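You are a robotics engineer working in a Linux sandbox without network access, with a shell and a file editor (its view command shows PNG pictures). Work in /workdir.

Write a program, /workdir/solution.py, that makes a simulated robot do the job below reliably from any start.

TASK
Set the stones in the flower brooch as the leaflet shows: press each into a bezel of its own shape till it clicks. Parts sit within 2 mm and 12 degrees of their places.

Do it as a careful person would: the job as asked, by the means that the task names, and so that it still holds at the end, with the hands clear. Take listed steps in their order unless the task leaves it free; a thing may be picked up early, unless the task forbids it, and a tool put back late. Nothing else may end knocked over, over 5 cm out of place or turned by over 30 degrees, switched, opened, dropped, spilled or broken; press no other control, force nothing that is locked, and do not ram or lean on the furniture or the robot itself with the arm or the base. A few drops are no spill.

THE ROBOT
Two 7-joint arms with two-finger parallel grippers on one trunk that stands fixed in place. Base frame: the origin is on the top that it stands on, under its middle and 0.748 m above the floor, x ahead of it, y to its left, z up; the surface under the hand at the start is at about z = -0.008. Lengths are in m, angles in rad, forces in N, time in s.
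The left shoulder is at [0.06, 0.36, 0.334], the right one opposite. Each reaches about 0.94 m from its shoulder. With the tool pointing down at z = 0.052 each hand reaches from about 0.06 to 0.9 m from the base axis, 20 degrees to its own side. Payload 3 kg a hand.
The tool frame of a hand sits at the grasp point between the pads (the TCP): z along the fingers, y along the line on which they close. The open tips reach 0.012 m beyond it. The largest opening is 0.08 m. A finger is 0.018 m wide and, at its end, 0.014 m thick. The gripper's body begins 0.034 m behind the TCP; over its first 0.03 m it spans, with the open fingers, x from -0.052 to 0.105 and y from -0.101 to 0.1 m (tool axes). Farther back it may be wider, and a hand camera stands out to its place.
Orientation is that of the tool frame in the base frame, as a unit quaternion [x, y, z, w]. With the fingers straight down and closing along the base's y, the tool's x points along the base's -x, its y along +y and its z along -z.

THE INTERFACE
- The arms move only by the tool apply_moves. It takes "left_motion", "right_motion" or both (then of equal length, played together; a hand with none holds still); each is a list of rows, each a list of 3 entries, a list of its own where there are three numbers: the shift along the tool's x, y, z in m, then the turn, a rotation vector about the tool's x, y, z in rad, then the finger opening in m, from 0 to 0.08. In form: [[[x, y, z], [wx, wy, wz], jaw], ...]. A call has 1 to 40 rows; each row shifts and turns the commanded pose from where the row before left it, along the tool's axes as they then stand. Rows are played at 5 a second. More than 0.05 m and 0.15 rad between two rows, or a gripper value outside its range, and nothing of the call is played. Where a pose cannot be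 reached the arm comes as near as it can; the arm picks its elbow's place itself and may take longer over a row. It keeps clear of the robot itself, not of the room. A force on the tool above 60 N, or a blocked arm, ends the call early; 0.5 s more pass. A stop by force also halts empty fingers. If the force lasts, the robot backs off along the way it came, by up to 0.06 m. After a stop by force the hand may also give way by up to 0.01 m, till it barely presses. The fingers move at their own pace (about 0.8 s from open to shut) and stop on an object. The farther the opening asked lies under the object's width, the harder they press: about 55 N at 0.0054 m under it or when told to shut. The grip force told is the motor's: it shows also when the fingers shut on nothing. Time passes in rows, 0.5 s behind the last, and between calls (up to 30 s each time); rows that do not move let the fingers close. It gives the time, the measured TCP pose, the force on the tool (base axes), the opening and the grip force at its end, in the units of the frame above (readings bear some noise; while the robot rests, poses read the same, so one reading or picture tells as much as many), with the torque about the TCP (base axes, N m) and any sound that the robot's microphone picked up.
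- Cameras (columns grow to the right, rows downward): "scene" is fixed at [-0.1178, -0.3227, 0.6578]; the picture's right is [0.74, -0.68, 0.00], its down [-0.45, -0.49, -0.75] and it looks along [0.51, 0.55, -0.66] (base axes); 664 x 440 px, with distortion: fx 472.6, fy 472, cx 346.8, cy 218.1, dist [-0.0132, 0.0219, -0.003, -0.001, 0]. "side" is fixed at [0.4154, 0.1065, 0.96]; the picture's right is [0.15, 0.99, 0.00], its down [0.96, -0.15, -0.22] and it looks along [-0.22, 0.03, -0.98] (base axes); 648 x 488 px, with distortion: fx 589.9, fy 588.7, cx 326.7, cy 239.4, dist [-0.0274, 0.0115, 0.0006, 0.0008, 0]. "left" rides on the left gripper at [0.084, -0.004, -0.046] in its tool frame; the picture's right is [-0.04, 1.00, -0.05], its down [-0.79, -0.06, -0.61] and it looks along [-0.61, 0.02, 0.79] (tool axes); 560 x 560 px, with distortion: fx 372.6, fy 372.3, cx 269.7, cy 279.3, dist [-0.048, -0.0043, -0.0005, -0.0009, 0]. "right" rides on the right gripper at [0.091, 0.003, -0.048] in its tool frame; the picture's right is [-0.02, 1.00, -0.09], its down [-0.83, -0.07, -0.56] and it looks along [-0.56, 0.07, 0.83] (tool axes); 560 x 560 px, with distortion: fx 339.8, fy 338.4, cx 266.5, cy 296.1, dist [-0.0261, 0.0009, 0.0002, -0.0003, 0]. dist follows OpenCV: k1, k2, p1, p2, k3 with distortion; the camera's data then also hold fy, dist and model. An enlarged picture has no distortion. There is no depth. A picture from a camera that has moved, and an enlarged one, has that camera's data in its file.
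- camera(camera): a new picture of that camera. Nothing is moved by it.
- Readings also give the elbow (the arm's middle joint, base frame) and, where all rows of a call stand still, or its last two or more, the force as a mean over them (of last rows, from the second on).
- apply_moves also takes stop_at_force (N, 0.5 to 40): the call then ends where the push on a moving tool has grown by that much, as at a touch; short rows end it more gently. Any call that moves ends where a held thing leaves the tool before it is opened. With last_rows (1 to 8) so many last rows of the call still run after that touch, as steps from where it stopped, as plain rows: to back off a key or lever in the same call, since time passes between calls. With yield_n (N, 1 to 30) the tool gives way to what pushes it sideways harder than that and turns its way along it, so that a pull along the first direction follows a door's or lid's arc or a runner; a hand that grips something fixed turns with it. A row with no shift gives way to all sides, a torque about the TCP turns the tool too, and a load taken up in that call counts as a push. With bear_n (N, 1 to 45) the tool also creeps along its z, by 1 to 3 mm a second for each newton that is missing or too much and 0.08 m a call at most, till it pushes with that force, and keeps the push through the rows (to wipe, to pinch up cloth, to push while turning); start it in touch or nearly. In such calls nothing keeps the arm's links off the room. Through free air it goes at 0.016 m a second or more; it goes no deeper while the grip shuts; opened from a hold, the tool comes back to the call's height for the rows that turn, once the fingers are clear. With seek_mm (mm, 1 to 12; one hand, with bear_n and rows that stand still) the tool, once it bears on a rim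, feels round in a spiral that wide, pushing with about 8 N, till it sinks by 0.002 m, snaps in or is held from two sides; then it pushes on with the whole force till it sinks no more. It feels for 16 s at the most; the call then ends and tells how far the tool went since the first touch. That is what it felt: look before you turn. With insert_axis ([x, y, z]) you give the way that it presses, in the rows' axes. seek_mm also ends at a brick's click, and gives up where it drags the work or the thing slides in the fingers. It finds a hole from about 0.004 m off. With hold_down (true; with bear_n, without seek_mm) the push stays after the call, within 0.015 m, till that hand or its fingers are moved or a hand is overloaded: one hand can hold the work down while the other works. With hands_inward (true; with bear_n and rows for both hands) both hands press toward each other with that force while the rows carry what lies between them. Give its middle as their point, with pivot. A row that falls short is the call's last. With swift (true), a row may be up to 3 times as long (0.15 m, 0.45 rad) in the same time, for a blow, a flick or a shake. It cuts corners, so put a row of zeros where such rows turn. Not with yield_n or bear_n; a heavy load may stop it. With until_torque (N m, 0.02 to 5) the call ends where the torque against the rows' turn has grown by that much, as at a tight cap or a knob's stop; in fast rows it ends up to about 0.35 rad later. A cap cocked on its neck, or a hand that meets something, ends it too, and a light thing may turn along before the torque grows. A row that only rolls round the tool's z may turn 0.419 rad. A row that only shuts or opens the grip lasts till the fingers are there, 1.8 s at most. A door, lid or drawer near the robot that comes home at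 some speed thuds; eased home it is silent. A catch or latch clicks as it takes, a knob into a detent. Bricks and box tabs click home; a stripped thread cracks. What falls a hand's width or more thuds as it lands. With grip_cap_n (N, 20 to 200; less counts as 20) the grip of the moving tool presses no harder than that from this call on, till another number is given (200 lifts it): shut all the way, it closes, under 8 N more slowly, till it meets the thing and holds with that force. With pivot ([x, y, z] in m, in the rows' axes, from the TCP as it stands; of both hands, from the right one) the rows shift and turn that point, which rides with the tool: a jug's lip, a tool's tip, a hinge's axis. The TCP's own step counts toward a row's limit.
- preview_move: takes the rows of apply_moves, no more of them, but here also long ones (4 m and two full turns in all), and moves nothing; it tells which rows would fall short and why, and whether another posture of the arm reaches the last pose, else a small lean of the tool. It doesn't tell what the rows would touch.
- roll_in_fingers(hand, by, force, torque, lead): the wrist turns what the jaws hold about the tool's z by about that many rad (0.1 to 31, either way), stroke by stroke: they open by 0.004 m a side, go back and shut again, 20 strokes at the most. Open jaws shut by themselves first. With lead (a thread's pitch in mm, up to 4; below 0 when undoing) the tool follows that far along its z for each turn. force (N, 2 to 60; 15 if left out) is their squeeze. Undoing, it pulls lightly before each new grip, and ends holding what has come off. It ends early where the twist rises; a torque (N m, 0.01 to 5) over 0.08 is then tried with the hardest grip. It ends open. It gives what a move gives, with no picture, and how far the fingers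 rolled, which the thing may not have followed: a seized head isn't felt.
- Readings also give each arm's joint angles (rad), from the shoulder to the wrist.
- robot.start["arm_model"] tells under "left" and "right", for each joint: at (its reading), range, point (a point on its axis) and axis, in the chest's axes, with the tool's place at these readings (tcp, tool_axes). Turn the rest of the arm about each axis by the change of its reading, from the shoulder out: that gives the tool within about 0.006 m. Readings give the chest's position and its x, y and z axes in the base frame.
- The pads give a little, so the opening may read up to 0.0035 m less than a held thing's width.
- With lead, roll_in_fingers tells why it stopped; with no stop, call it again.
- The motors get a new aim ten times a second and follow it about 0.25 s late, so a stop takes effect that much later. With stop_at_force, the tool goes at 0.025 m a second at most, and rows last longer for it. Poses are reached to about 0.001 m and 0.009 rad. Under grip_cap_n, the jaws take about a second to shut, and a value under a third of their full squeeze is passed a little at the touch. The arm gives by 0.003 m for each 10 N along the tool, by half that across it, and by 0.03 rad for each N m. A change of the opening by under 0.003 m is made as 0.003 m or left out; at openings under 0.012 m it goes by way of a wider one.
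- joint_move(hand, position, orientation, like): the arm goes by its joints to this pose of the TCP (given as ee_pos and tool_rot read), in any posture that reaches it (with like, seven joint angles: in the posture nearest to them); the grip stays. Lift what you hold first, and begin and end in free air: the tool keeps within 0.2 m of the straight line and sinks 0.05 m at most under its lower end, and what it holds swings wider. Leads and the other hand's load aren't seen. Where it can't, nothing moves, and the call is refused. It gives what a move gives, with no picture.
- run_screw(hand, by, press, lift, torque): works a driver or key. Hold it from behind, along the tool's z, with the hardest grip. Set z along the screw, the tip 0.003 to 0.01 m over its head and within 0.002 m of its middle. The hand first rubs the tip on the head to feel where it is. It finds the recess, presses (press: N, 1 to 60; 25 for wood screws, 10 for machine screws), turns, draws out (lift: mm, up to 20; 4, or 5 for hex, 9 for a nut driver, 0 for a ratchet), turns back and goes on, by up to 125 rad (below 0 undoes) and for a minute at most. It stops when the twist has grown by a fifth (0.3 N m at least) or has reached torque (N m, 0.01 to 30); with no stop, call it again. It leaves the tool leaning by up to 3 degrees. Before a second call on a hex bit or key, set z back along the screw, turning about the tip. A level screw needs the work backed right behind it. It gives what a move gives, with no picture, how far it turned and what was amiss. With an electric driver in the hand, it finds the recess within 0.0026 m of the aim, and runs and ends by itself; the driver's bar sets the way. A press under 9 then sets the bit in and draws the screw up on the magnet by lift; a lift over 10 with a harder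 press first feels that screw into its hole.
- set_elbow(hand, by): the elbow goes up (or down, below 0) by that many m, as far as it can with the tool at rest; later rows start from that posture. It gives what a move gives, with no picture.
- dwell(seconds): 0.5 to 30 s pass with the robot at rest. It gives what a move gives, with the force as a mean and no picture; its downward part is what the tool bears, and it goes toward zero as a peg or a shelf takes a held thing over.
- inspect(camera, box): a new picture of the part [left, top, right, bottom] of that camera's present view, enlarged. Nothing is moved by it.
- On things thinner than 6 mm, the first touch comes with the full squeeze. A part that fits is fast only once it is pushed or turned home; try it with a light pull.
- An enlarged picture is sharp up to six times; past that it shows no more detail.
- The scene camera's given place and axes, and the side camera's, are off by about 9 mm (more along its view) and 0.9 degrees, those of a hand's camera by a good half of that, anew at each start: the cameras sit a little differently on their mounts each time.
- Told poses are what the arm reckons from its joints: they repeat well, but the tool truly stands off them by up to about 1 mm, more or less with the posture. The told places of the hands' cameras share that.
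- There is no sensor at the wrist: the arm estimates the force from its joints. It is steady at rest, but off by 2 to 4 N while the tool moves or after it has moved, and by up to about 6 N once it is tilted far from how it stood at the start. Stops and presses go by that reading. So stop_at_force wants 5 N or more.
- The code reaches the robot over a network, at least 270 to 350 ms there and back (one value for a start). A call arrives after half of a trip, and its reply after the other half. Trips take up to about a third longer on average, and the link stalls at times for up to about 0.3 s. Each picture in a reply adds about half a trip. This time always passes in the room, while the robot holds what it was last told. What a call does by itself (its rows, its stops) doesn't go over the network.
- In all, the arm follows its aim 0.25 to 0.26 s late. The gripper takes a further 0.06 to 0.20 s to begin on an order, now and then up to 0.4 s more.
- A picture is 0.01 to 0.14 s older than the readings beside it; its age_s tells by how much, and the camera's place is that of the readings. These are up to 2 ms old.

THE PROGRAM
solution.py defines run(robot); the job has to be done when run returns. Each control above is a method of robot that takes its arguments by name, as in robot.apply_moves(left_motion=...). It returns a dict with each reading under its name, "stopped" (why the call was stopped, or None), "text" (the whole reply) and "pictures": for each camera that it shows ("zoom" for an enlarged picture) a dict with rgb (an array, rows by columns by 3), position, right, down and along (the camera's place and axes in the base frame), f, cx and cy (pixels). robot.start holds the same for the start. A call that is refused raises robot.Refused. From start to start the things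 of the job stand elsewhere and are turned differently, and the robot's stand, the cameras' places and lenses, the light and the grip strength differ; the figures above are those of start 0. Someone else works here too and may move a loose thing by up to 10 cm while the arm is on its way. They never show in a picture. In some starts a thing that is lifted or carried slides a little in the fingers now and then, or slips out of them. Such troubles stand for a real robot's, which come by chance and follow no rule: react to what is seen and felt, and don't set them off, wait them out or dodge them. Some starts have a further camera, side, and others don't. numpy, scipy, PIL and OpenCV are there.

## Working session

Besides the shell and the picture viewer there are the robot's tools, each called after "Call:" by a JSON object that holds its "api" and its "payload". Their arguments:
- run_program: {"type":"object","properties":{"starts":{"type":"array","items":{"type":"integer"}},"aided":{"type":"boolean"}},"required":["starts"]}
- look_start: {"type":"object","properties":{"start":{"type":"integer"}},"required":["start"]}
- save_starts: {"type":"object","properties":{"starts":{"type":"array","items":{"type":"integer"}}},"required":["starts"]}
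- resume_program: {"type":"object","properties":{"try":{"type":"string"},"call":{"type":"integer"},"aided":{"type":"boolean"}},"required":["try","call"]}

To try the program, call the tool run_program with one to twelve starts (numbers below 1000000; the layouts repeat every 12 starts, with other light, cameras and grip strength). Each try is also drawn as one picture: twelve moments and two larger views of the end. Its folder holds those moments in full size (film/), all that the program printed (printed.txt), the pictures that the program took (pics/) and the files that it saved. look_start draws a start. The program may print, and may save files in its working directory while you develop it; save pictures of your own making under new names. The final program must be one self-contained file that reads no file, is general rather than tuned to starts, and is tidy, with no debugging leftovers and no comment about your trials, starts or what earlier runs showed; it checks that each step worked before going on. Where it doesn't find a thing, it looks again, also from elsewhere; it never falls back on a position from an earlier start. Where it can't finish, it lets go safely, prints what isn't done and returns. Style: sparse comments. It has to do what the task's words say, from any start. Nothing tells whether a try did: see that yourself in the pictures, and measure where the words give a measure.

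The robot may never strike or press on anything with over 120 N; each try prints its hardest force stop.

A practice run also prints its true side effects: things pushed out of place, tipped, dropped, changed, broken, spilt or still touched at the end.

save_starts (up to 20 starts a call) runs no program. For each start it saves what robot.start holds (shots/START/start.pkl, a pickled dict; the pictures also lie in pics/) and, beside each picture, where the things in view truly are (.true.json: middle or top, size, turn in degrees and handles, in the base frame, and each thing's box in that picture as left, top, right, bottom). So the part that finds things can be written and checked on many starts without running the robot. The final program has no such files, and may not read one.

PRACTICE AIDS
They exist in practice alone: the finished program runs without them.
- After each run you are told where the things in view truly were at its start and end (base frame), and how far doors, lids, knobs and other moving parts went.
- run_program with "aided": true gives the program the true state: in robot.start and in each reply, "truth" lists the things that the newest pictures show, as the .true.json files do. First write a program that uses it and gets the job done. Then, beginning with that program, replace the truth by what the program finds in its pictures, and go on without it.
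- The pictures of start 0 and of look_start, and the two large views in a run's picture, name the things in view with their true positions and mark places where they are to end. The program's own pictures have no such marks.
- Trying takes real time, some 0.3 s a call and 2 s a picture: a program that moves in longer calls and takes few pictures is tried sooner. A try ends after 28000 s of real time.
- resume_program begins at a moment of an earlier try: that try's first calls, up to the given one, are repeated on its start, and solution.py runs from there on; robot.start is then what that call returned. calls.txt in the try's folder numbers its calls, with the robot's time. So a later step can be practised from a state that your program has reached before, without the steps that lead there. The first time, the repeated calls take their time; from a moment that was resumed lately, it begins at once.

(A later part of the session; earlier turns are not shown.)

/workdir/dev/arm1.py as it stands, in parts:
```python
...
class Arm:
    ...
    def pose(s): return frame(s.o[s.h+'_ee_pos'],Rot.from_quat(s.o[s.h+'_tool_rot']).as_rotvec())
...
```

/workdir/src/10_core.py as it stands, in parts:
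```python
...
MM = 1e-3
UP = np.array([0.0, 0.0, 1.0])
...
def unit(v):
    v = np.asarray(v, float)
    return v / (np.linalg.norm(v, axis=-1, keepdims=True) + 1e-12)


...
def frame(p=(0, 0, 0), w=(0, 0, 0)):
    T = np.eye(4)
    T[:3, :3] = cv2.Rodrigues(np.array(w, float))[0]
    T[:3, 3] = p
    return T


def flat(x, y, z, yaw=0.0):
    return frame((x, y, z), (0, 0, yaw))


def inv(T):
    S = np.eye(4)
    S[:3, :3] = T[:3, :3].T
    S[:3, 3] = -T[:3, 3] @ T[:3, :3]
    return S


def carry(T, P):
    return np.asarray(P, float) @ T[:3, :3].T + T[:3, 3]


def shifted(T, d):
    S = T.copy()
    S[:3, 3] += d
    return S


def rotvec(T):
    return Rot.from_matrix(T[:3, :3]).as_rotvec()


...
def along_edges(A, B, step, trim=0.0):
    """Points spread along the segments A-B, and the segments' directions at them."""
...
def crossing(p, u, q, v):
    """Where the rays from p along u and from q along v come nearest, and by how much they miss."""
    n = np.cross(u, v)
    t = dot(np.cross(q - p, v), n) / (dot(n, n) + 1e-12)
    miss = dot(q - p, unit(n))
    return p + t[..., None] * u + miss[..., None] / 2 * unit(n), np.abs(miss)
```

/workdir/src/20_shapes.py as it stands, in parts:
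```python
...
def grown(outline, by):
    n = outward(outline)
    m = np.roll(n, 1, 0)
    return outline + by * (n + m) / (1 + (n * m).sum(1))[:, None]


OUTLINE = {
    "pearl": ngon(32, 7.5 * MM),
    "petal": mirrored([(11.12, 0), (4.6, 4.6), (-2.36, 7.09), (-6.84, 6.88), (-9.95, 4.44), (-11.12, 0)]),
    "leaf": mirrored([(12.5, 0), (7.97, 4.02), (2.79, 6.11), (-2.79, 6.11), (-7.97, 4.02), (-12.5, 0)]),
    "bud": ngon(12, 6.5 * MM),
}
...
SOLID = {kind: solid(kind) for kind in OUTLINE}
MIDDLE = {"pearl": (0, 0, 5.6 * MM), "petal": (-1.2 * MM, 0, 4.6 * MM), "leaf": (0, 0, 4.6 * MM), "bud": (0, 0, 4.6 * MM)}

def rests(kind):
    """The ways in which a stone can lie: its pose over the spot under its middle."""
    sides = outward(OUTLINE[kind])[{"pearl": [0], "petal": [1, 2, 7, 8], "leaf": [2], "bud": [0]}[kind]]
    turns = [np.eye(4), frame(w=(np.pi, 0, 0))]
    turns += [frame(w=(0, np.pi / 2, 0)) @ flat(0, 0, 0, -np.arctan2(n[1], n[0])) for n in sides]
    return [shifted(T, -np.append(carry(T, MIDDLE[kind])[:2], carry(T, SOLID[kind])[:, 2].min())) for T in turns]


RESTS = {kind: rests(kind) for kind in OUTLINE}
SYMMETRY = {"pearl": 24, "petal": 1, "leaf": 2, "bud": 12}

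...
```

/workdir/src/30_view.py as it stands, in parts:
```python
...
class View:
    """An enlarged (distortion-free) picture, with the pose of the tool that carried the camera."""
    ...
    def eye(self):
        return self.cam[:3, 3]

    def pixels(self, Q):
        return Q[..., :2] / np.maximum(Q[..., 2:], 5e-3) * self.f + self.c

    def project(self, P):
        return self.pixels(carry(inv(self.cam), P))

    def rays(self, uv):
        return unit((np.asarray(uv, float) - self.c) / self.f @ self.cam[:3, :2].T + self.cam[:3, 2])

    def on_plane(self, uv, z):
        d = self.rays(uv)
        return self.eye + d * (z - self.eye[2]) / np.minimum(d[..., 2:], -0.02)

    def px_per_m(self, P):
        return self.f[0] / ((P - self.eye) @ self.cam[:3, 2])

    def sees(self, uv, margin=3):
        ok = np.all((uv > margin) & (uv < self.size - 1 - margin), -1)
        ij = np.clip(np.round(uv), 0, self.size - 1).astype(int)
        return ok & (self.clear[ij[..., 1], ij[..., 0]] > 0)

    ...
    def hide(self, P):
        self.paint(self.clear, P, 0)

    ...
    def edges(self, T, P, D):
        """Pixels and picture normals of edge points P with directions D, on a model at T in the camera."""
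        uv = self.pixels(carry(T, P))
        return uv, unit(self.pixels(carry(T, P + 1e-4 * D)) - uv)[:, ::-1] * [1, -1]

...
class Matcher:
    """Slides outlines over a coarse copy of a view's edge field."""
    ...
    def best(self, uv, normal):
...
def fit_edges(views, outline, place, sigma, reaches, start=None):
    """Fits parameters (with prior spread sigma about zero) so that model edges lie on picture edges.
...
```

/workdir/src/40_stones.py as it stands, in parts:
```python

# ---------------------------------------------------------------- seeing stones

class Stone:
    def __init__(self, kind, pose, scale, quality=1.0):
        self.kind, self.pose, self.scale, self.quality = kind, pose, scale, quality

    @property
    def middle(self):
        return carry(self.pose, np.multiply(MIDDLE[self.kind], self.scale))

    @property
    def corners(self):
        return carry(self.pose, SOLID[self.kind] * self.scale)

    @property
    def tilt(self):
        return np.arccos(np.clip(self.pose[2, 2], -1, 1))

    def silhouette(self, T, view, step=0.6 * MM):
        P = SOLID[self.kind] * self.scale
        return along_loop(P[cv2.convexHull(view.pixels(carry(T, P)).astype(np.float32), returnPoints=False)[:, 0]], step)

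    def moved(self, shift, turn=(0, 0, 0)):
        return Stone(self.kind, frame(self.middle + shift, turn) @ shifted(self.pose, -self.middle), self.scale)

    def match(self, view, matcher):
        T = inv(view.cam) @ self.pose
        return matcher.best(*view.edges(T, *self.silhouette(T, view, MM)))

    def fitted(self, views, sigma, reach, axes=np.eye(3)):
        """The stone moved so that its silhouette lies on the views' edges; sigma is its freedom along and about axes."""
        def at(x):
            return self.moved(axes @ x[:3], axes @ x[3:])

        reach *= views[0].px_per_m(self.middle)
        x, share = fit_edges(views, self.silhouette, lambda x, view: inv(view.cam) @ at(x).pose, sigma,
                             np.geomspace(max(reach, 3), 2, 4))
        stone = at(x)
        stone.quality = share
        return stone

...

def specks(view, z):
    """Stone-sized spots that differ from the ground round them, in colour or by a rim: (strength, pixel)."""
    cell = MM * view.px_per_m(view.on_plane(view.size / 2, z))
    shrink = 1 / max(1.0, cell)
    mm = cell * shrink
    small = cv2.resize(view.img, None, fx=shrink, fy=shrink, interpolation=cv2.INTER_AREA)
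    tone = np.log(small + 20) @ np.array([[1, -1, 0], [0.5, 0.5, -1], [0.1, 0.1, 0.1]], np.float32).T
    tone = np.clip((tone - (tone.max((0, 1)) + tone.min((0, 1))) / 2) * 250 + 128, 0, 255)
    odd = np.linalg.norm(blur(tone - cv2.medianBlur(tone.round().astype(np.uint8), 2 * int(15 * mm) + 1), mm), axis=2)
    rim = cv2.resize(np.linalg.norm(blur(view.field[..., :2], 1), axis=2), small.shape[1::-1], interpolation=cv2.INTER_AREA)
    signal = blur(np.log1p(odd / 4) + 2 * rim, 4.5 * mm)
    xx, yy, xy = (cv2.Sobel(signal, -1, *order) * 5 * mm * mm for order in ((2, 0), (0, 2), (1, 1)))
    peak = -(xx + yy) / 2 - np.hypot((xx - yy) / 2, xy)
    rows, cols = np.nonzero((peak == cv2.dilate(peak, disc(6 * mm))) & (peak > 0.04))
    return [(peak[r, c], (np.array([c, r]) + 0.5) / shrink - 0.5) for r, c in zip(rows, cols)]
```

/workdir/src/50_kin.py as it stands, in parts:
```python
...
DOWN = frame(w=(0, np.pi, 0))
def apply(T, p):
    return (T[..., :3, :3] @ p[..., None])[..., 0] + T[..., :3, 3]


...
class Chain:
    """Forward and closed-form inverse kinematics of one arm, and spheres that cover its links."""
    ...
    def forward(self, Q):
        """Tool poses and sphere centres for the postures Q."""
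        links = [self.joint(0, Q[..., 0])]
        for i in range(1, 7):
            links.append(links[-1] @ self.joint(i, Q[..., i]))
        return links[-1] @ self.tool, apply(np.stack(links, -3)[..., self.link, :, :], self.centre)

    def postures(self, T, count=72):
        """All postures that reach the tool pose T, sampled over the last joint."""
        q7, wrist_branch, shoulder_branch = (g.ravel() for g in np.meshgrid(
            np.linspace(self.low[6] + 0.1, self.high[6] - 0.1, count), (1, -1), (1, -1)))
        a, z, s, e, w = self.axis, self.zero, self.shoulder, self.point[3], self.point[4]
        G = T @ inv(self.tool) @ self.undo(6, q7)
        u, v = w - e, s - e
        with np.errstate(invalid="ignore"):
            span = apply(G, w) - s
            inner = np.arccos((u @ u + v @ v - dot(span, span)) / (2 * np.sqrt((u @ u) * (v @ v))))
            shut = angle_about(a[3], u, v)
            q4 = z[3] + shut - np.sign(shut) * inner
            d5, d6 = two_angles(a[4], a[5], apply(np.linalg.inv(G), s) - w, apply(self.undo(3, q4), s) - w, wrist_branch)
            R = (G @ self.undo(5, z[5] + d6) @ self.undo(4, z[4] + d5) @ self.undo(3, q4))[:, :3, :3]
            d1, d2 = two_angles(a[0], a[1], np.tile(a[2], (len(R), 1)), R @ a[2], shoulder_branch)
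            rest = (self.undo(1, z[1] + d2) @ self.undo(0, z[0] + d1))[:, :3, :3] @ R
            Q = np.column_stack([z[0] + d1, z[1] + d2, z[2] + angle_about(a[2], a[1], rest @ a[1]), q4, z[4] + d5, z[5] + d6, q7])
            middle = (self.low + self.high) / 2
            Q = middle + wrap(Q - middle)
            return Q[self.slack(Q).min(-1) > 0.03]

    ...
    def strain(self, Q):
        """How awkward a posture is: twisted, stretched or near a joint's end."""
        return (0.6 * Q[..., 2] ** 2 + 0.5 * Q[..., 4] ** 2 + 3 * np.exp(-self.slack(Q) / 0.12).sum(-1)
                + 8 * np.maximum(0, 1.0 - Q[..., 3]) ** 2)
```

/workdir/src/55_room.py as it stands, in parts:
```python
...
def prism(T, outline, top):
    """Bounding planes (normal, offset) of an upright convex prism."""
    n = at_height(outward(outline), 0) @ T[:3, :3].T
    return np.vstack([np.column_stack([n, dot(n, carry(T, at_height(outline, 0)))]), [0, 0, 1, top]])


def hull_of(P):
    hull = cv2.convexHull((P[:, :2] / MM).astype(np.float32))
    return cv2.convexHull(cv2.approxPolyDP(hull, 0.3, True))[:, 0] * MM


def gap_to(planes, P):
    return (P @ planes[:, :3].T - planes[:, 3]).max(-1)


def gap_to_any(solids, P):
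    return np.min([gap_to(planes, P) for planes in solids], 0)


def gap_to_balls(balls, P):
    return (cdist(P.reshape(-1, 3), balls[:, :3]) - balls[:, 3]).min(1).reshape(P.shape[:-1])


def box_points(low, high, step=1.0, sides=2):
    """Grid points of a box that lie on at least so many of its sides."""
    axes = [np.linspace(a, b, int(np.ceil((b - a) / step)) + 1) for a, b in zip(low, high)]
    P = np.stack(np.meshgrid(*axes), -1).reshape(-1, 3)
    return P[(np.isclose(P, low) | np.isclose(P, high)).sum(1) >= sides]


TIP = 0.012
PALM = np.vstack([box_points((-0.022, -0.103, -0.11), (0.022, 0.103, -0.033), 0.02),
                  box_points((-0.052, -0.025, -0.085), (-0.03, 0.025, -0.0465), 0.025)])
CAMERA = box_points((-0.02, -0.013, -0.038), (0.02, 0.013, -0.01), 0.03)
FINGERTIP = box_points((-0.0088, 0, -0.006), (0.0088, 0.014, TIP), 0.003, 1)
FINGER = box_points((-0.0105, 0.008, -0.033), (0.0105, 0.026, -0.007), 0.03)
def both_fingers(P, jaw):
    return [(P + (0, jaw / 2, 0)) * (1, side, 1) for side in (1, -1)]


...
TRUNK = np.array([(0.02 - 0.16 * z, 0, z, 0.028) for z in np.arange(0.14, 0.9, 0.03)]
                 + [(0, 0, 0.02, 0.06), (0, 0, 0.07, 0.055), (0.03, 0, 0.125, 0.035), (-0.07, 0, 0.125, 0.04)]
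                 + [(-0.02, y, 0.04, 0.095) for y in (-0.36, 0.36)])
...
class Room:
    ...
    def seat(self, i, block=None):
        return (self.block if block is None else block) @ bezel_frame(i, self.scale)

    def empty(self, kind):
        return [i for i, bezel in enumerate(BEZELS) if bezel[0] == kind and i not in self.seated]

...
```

View /workdir/tmp/a.png

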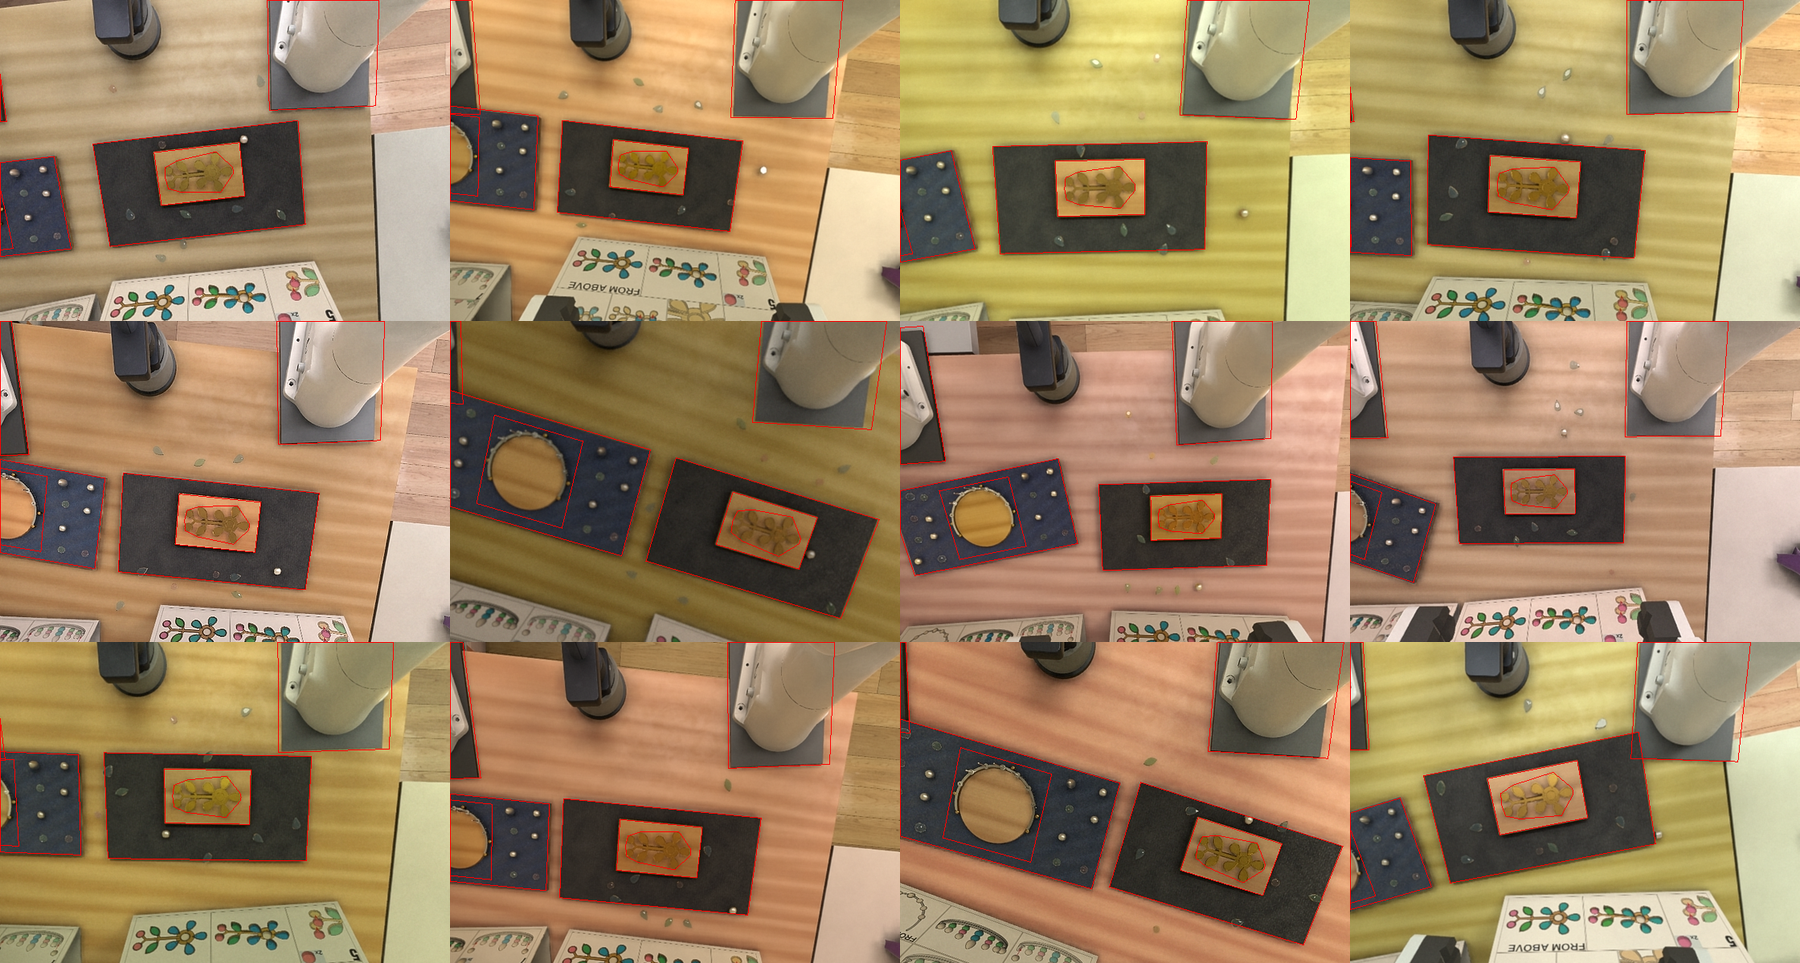

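```bash
cd /workdir && cat > src/60_arm.py <<'E'


# ---------------------------------------------------------------- one arm

class Setback(Exception):
    """A step did not work out; the job looks again and goes on from what it sees."""


def camera_pose(pic):
    return frame(pic["position"], Rot.from_matrix(np.column_stack([pic["right"], pic["down"], pic["along"]])).as_rotvec())


PARKED = {"left": flat(0.37, 0.73, 0.43, 0.87) @ DOWN, "right": flat(0.48, -0.24, 0.43, 0.28) @ DOWN}
NEAR = 0.02 * UP
CLEARANCE = 6 * MM


class Arm:
    def __init__(self, robot, side, room):
        self.robot, self.side, self.room, self.other = robot, side, room, None
        self.chain = Chain(robot.start, side)
        self.lens = robot.start["pictures"][side]
        self.note(robot.start)
        self.aim, self.jaw = self.pose, 0.08
        self.told = self.mount = inv(self.pose) @ camera_pose(self.lens)
        self.rests = self.chain.postures(PARKED[side], 200)
        self.rests = self.rests[self.link_gap(self.chain.forward(self.rests)[1], TRUNK) > 0.02]
        self.rest_centres = self.chain.forward(self.rests)[1]
        self.shunned = []
        self.dice = np.random.default_rng(0)

    def note(self, reply):
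        position, turn, angles, self.width, force = (reply[f"{self.side}_{name}"] for name in (
            "ee_pos", "tool_rot", "joint angles", "width", "ft_force"))
        self.pose, self.q, self.force = frame(position, Rot.from_quat(turn).as_rotvec()), np.array(angles), np.array(force)
        self.heard = str(reply.get("heard") or "")
        return not reply.get("stopped") and not any("out of reach" in key for key in reply)

    # -- what is free

    @property
    def hand(self):
        return np.vstack([PALM, carry(self.mount, CAMERA)])

    def balls(self, q):
        """The trunk and this arm in the posture q, as obstacles to the other arm."""
        return np.vstack([TRUNK, np.column_stack([self.chain.forward(q)[1], self.chain.radius])])

    def link_gap(self, centres, balls):
        link, radius = self.chain.link, self.chain.radius
        moving, inner, outer = (link > 0) & (link < 6), link < 2, np.arange(len(link)) >= np.searchsorted(link, 5) - 2
        P = centres[:, moving]
        gap = np.min([gap_to_any(self.room.tall, P), gap_to_balls(balls, P), P[..., 2] - self.room.table - 0.03], 0)
        own = np.linalg.norm(centres[:, outer, None] - centres[:, None, inner], axis=-1) - radius[outer, None] - radius[inner]
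        return np.minimum((gap - radius[moving]).min(1), own.min((1, 2))) - 8 * MM

    def hand_gap(self, tools, balls):
        P = apply(tools[..., None, :, :], np.vstack([self.hand, box_points((-0.012, -0.028, 0.018), (0.012, 0.028, 0.018))]))
        foot = np.column_stack([self.chain.centre, self.chain.radius])[:3]
        return np.minimum(gap_to_any(self.room.tall, P), gap_to_balls(np.vstack([balls, foot]), P) - 6 * MM).min(-1)

    def fits(self, T, jaws, solids):
        """Whether the hand at T, with each of these openings, is clear of the solids and of the leaflets."""
        tips = carry(T, np.vstack([P for jaw in jaws for P in both_fingers(FINGERTIP, jaw)]))
        close = [planes for planes in solids + self.room.tall if gap_to(planes, T[:3, 3]) < 0.06]
        if close and gap_to_any(close, tips).min() < 0.3 * MM:
            return False
        return gap_to_any(solids, carry(T, np.vstack([self.hand, *both_fingers(FINGER, max(jaws))]))).min() > 2 * MM

    def rest(self, work):
        """The parked posture that leaves the other arm most room over the point work."""
        column = np.array([(*work[:2], z, 0) for z in (0.2, 0.27, 0.34, 0.41, 0.5)])
        space = (gap_to_balls(column, self.rest_centres) - self.chain.radius).min(1)
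        return self.rests[np.argmin(self.chain.strain(self.rests) - 60 * np.minimum(space, 0.13)
                                    + 0.5 * (np.abs(self.rests - self.q).max(1) > 0.1))]

    def free_postures(self, T, balls):
        Q = self.chain.postures(T) if self.hand_gap(T, balls) > CLEARANCE else np.zeros((0, 7))
        for q in self.shunned:
            Q = Q[np.abs(Q - q).max(1) > 0.15]
        return Q[self.link_gap(self.chain.forward(Q)[1], balls) > CLEARANCE] if len(Q) else Q

    def above(self, T):
        return shifted(T, max(0.0, self.room.level - T[2, 3]) * UP)

    def reach(self, T):
        """Cost of working at T, and the posture above it from which to come down; infinite where that can't be."""
        balls = self.other.balls(self.other.rest(T[:3, 3]))
        low = self.free_postures(T, balls)
        high = self.free_postures(self.above(T), balls) if len(low) and T[2, 3] < self.room.level else low
        if not len(high):
            return np.inf, None
        apart = cdist(high, low, "chebyshev")
        cost = np.where(apart < 0.6, self.chain.strain(low) + 2 * apart, np.inf).min(1)
        cost += 0.15 * np.abs(high - self.q).sum(1) + 0.3 * self.chain.strain(high)
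        return cost.min(), high[cost.argmin()]

    def route(self, goal):
        """Postures that lead to goal by straight joint moves, high enough and clear of everything."""
        balls = self.other.balls(self.other.q)

        def gaps(Q):
            tools, centres = self.chain.forward(Q)
            return tools[:, :3, 3], np.array([self.link_gap(centres, balls).min(), self.hand_gap(tools, balls).min(),
                                              tools[:, 2, 3].min() - self.room.level + 0.012])

        def free(a, b):
            p, gap = gaps(np.linspace(a, b, 3 + int(np.abs(b - a).max() / 0.04)))
            return ((gap > least).all() and np.linalg.norm(p - np.linspace(p[0], p[-1], len(p)), axis=1).max() < 0.15
                    and p[:, 2].min() > min(p[0, 2], p[-1, 2]) - 0.035)

        ends, least = gaps(np.array([self.q, goal]))
        least = np.minimum(least - 3 * MM, (0.01, 0.01, CLEARANCE))
        if free(self.q, goal):
            return [goal]
        onward, backward = [[self.q]], [[goal]]
        for spread in np.linspace(0.01, 1, 400):
            t = np.clip(self.dice.normal(0.5, 0.15 + 2 * spread), 0, 1)
            blend = self.q + t * (goal - self.q) + self.dice.normal(0, 0.4 * spread, 7)
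            T = self.chain.forward(blend)[0]
            T[:3, 3] = ends[0] + t * (ends[1] - ends[0]) + self.dice.uniform((-0.2, -0.2, 0), (0.2, 0.2, 0.35)) * spread ** 0.7
            Q = self.free_postures(T, balls)
            if len(Q):
                via = Q[np.abs(Q - blend).sum(1).argmin()]
                head, tail = (next((path + [via] for path in tree[:1] + tree[1:][-5:] if free(path[-1], via)), None)
                              for tree in (onward, backward))
                if head and tail:
                    path = head + tail[-2::-1]
                    for i in range(len(path) - 2, 0, -1):
                        if free(path[i - 1], path[i + 1]):
                            del path[i]
                    return path[1:]
                onward += [head] if head else []
                backward += [tail] if tail else []
        self.shunned.append(goal)
        raise Setback("no clear way for the arm")

    # -- moving

    def slide(self, T, step=0.01, **options):
        """Moves the tool on a straight line; tells whether it got there."""
        shift, turn = T[:3, 3] - self.aim[:3, 3], rotvec(inv(self.aim) @ T)
        n = int(np.clip(np.ceil(max(np.linalg.norm(shift) / step, np.linalg.norm(turn) / 0.1)), 1, 40))
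        rows = [[(shift / n @ (self.aim @ frame(w=turn * i / n))[:3, :3]).tolist(), (turn / n).tolist(), self.jaw]
                for i in range(n)]
        arrived = self.note(self.robot.apply_moves(**{f"{self.side}_motion": rows}, **options))
        self.aim = T if arrived else shifted(T, self.pose[:3, 3] - T[:3, 3])
        return arrived

    def grip(self, jaw):
        if abs(jaw - self.jaw) > 0.5 * MM:
            self.jaw = float(jaw)
            self.slide(self.aim)

    def jump(self, T, q):
        try:
            arrived = self.note(self.robot.joint_move(hand=self.side, position=T[:3, 3].tolist(), like=q.tolist(),
                                                      orientation=Rot.from_matrix(T[:3, :3]).as_quat().tolist()))
        except self.robot.Refused as refusal:
            self.shunned.append(q)
            raise Setback(f"a move was refused: {refusal}")
        self.aim = T if arrived else self.pose
        if not arrived:
            raise Setback("a move was cut short")

    def nudge(self, T):
        """A short move through free air that keeps the posture."""
        Q = self.chain.postures(T, 400)
        change = np.abs(Q - self.q).max(1, initial=0)
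        if len(Q) and change.min() < 0.7:
            self.jump(T, Q[change.argmin()])
        elif not self.slide(T, stop_at_force=10):
            raise Setback("a short move was cut short")

    def rise(self):
        if self.aim[2, 3] < self.room.level - 2 * MM:
            top = self.above(self.aim)
            self.slide(shifted(self.aim, np.minimum(NEAR, top[2, 3] - self.aim[2, 3])))
            if self.aim[2, 3] < self.room.level - 2 * MM:
                try:
                    self.nudge(top)
                except Setback:
                    self.slide(top)

    def follow(self, T, q):
        self.rise()
        for _ in range(4):
            for via in self.route(q)[:-1]:
                self.jump(self.chain.forward(via)[0], via)
                if np.abs(self.q - via).max() > 0.25:
                    break
            else:
                return self.jump(T, q)
        raise Setback("the arm keeps taking another posture")

    def park(self, work):
        q = self.rest(work)
        if np.abs(q - self.q).max() > 0.15:
            self.follow(PARKED[self.side], q)

    def travel(self, T):
        """Goes to T, or to the travelling height above it, once the other arm has made room."""
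        cost, q = self.reach(T)
        if cost == np.inf:
            raise Setback("a pose is out of reach")
        self.other.park(T[:3, 3])
        self.follow(self.above(T), q)

    # -- looking

    def point_camera(self, eye, target, yaw=0.0):
        """Brings the camera as near to eye as it can, looking at target."""
        home = unit((self.chain.shoulder + (0.3, 0, 0) - eye) * (1, 1, 0))
        for pull, lift, turn in sorted(product(np.arange(0, 0.3, 0.04), (0, 0.06, 0.15), (0, 0.5, -0.5, 1, -1)),
                                       key=lambda o: o[0] + o[1] + 0.1 * abs(o[2])):
            place = eye + pull * home + lift * UP
            T = flat(0, 0, 0, yaw + turn) @ DOWN
            T = frame(w=Rot.align_vectors([unit(target - place)], [(T @ self.mount)[:3, 2]])[0].as_rotvec()) @ T
            T = shifted(T, place - (T @ self.mount)[:3, 3])
            if self.reach(T)[0] < 8:
                return self.travel(T)
        raise Setback("no place to look from")

    def look(self, point=None, radius=0.0):
        """A picture of what lies within radius of point, or of all that the camera sees."""
        size = np.array(self.lens["rgb"].shape[1::-1])
        box = np.append((0, 0), size)
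        if point is not None:
            x, y, depth = carry(inv(self.pose @ self.mount), point)
            zoom = self.lens["f"] / max(depth, 0.02)
            half = int(np.clip(radius * zoom, size.min() / 12, size.min() / 2))
            middle = np.clip(np.round([x * zoom + self.lens["cx"], y * zoom + self.lens["cy"]]), half, size - half)
            box = np.append(middle - half, middle + half)
        pic = self.robot.inspect(camera=self.side, box=box.astype(int).tolist())["pictures"]["zoom"]
        view = View(pic, camera_pose(pic) @ inv(self.told), self.mount, self.width)
        if self.mount is not self.told:
            for part in both_fingers(FINGERTIP * 1.05, self.width - 0.6 * MM) + both_fingers(FINGER * (1, 1.2, 1), self.width - 4 * MM):
                view.hide(carry(view.tool, part))
        return view

    def look_at_fingers(self):
        views = []
        for jaw, places, radius in ((0.05, (-0.03, 0.03), 0.024), (0.02, (0,), 0.032)):
            self.grip(jaw)
            views += [self.look(carry(self.pose, (0, y, 0.002)), radius) for y in places]
        return views
E
python - <<'E'
s=open('/workdir/src/50_kin.py').read()
s=s.replace("def postures(self, T, count=72)","def postures(self, T, count=120)").replace("> 0.03]","> 0.06]")
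open('/workdir/src/50_kin.py','w').write(s)
s=open('/workdir/src/40_stones.py').read()
b=s.index('def specks')
s='''

# ---------------------------------------------------------------- seeing stones

class Stone:
    def __init__(self, kind, pose, scale):
        self.kind, self.pose, self.scale = kind, pose, scale
        self.quality, self.tries = 0.0, 0

    @cached_property
    def middle(self):
        return carry(self.pose, np.multiply(MIDDLE[self.kind], self.scale))

    @cached_property
    def corners(self):
        return carry(self.pose, SOLID[self.kind] * self.scale)

    @cached_property
    def footprint(self):
        return prism(np.eye(4), grown(hull_of(self.corners), 1.5 * MM), self.corners[:, 2].max())

    @property
    def bottom(self):
        return self.corners[:, 2].min()

    @property
    def tilt(self):
        return np.arccos(np.clip(self.pose[2, 2], -1, 1))

    def within(self, T):
        return Stone(self.kind, T @ self.pose, self.scale)

    def moved(self, shift, turn=(0, 0, 0)):
        return self.within(frame(self.middle + shift, turn) @ frame(-self.middle))

    def silhouette(self, T, view, step=0.6 * MM):
        P = SOLID[self.kind] * self.scale
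        hull = cv2.convexHull(view.pixels(carry(T, P)).astype(np.float32), returnPoints=False)[:, 0]
        A, B = P[hull], P[np.roll(hull, -1)]
        if self.kind == "pearl" and unit(T[:3, 3]) @ T[:3, 2] > 0.25:
            base = np.arange(len(OUTLINE["pearl"]))
            inner = base[~np.isin(base, hull) & ~np.isin(base + len(base), hull)]
            A, B = np.vstack([A, P[inner]]), np.vstack([B, P[(inner + 1) % len(base)]])
        return along_edges(A, B, step)

    def match(self, view, matcher):
        """How well the silhouette fits nearby, and the pixel of the stone's middle there."""
        T = inv(view.cam) @ self.pose
        score, shift = matcher.best(*view.edges(T, *self.silhouette(T, view, MM)))
        return score, view.project(self.middle) + shift

    def fitted(self, views, sigma, reach, axes=np.eye(3)):
        """The stone moved so that its silhouette lies on the views' edges; sigma is its freedom along and about axes."""
        def at(x):
            return self.moved(axes @ x[:3], axes @ x[3:6])

        def place(x, view):
            return inv(view.cam) @ shifted(at(x).pose, x[6:] * (views.index(view) - (len(views) - 1) / 2))

        reach *= views[0].px_per_m(self.middle)
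        reaches = ([reach] if reach > 20 else []) + list(np.geomspace(np.clip(reach, 3, 9), 2, 4))
        x, share = fit_edges(views, self.silhouette, place, list(sigma) + [0.5 * MM] * 3, reaches)
        stone = at(x)
        stone.quality, stone.tries = share, self.tries
        return stone


def recognise(views, spot, radius, scale, rests=RESTS):
    """Stones that could be lying within radius of the ground point spot, the likeliest first."""
    matchers = [Matcher(view, 0.4 * MM * view.px_per_m(spot), radius * view.px_per_m(spot)) for view in views]
    guesses = []
    for kind in rests:
        for rest in rests[kind]:
            span = 2 * np.pi / (SYMMETRY[kind] if abs(rest[2, 2]) > 0.999 else 1)
            stones = [Stone(kind, flat(*spot, yaw) @ shifted(rest, rest[:3, 3] * (scale - 1)), scale)
                      for yaw in np.arange(0, span - 0.01, np.radians(15 if kind == "pearl" else 7.5))]
            matches = [[stone.match(*pair) for pair in zip(views, matchers)] for stone in stones]
            scores = np.array([np.mean([score for score, _ in match]) for match in matches])
            for i in np.flatnonzero(scores >= np.maximum(np.roll(scores, 1), np.roll(scores, -1))):
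                guesses.append((scores[i] * (1.15 if rest[2, 2] > 0.999 else 1), stones[i], [uv for _, uv in matches[i]]))
    found = []
    for _, stone, uv in sorted(guesses, key=lambda guess: -guess[0]):
        if len(found) < 16 and sum(other.kind == stone.kind for other in found) < 7:
            middle, rise = views[0].on_plane(uv[0], stone.middle[2]), 0.3 * MM
            if len(views) > 1:
                middle, rise = crossing(views[0].eye, views[0].rays(uv[0]), views[1].eye, views[1].rays(uv[1]))[0], MM
            lean = 0.015 if abs(stone.pose[2, 2]) > 0.999 else 0.08
            found.append(stone.moved(middle - stone.middle).fitted(views, [MM, MM, rise, lean, lean, 0.1], 0.6 * MM))
    return sorted(found, key=lambda stone: -stone.quality - 0.04 * (stone.tilt < 0.1))


'''+s[b:]
open('/workdir/src/40_stones.py','w').write(s)
s=open('/workdir/src/20_shapes.py').read()
a=s.index('def rests'); b=s.index('SYMMETRY =')
s=s[:a]+'''def resting(kind, tilt, side=0):
    """Pose, over the spot under its middle, of a stone that is tipped by tilt toward its direction side (degrees)."""
    T = frame(w=(0, np.radians(tilt), 0)) @ flat(0, 0, 0, -np.radians(side))
    return shifted(T, -np.append(carry(T, MIDDLE[kind])[:2], carry(T, SOLID[kind])[:, 2].min()))


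RESTS = {kind: [resting(kind, *way) for way in [(0,), (180,), *ways]] for kind, ways in {
    "pearl": [(95,), (120,), (145,), (166,)],
    "petal": [(90, 70), (90, -70), (90, 93), (90, -93)],
    "leaf": [(90, 90)],
    "bud": [(90, 15)]}.items()}
'''+s[b:]
open('/workdir/src/20_shapes.py','w').write(s)
E
cat > src/65_grasp.py <<'E'


# ---------------------------------------------------------------- ways to hold a stone

Grasp = namedtuple("Grasp", "cost tool width square")
PLAY = 6 * MM


def pinches(stone):
    """Ways to close the fingers on a stone: cost, direction, the point between the contacts and the width."""
    outline, R = OUTLINE[stone.kind] * stone.scale, stone.pose[:3, :3]
    height = (4.0 + 1.55 * np.cos(stone.tilt)) * MM
    first = np.arctan2(R[2, 0], -R[2, 1]) if np.sin(stone.tilt) > 0.2 else 0.0
    for angle in first + np.radians(np.arange(0, 180, 15)):
        d = np.array([np.cos(angle), np.sin(angle)])
        span = outline @ d
        a, b = outline[span > span.max() - 0.3 * MM], outline[span < span.min() + 0.3 * MM]
        skew = np.arccos(min(1, unit(a.mean(0) - b.mean(0)) @ d))
        if skew < 0.3:
            cost = 0.0 if min(len(a), len(b)) > 1 and skew < 0.1 else 0.3 + 5 * skew
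            yield cost, R[:, :2] @ d, carry(stone.pose, np.append((a.mean(0) + b.mean(0)) / 2, height)), np.ptp(span)
    depth = SOLID[stone.kind][:, 2].max() * stone.scale
    yield 0.5, R[:, 2], carry(stone.pose, (0, 0, depth / 2)), depth


def grasps(stone):
    """Tool poses that hold the stone; a square one leaves its foot free and level, ready for the bezel."""
    for cost, across, point, width in pinches(stone):
        for side, lean, roll, offset in product((1, -1), np.radians([0, 10, -10, 20, -20, 26, 30, 33, -30, -40, -46, -50, -53]),
                                                (0, 0.17, -0.17), np.array([0, 3, -3, 6.5, -6.5]) * MM):
            y = unit(side * across + roll * UP)
            along = 6.5 * MM * np.sin(lean) + offset
            if abs(y[2]) > 0.25 or abs(along) > 7 * MM or (roll and (offset or abs(lean) > 0.4)):
                continue
            T = np.eye(4)
            x = unit(np.cross(UP, y))
            T[:3, :3] = np.column_stack([x, y, np.cross(x, y)])
            T = frame(point) @ T @ frame(w=(0, -lean, 0)) @ frame((-along, 0, -10.3 * MM))
            lowest = carry(T, box_points((-0.0088, -width / 2 - 0.017, TIP), (0.0088, width / 2 + 0.017, TIP)))[:, 2].min()
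            lift = max(0.0, stone.bottom + 0.7 * MM - lowest)
            square = cost == lean == roll == 0 and abs(offset) < 4 * MM and stone.tilt < 0.1
            yield Grasp(cost + 0.6 * abs(lean) + 8 * abs(roll) + 3 * abs(y[2]) + 200 * abs(offset) + 100 * lift,
                        shifted(T, lift * UP), width, square)


LEANS = np.array([DOWN @ frame(w=(0, -lean, 0)) for lean in np.radians(np.arange(-56, 39, 2))])


def landings(arm, held):
    """Ways to let go of a held stone over the origin, with their cost: upright is best, then on its side."""
    up = LEANS[:, 2, :3]
    bottom, tips, hand = ((up @ P.T).min(1) for P in (held.corners, FINGERTIP, arm.hand))
    lift = np.max([0.3 * MM - bottom, 0.8 * MM - tips, 2.5 * MM - hand], 0)
    tilt = np.degrees(np.arccos(np.clip(up @ held.pose[:3, 2], -1, 1)))
    on_end = up @ held.middle - bottom > 8.5 * MM * held.scale
    cost = np.min([tilt / 40 + (tilt / 35) ** 4, 6 + ((tilt - 88) / 8) ** 2 + 10 * on_end, 12 + (180 - tilt) / 20], 0)
    cost += ((lift + bottom) / (3.5 * MM)) ** 2
    return [(cost[i], shifted(LEANS[i], np.append(-carry(LEANS[i], held.middle)[:2], lift[i]))) for i in np.argsort(cost)[:4]]


def seatings(room, arm, held, width):
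    """Ways to bring a squarely held stone into an empty bezel: cost, bezel and the turn within it."""
    ways, solids, count = [], room.low(), SYMMETRY[held.kind]
    for i, k in product(room.empty(held.kind), range(0, count, 2 if count > 12 else 1)):
        turn = flat(0, 0, 0, k * 2 * np.pi / count)
        T = room.seat(i) @ turn @ inv(held.pose)
        if arm.fits(T, (width - 2 * MM, width + 4 * MM), solids):
            ways.append((arm.reach(T)[0], i, turn))
    return sorted((way for way in ways if way[0] < np.inf), key=lambda way: way[0])
E
```

```text
(no output)
```

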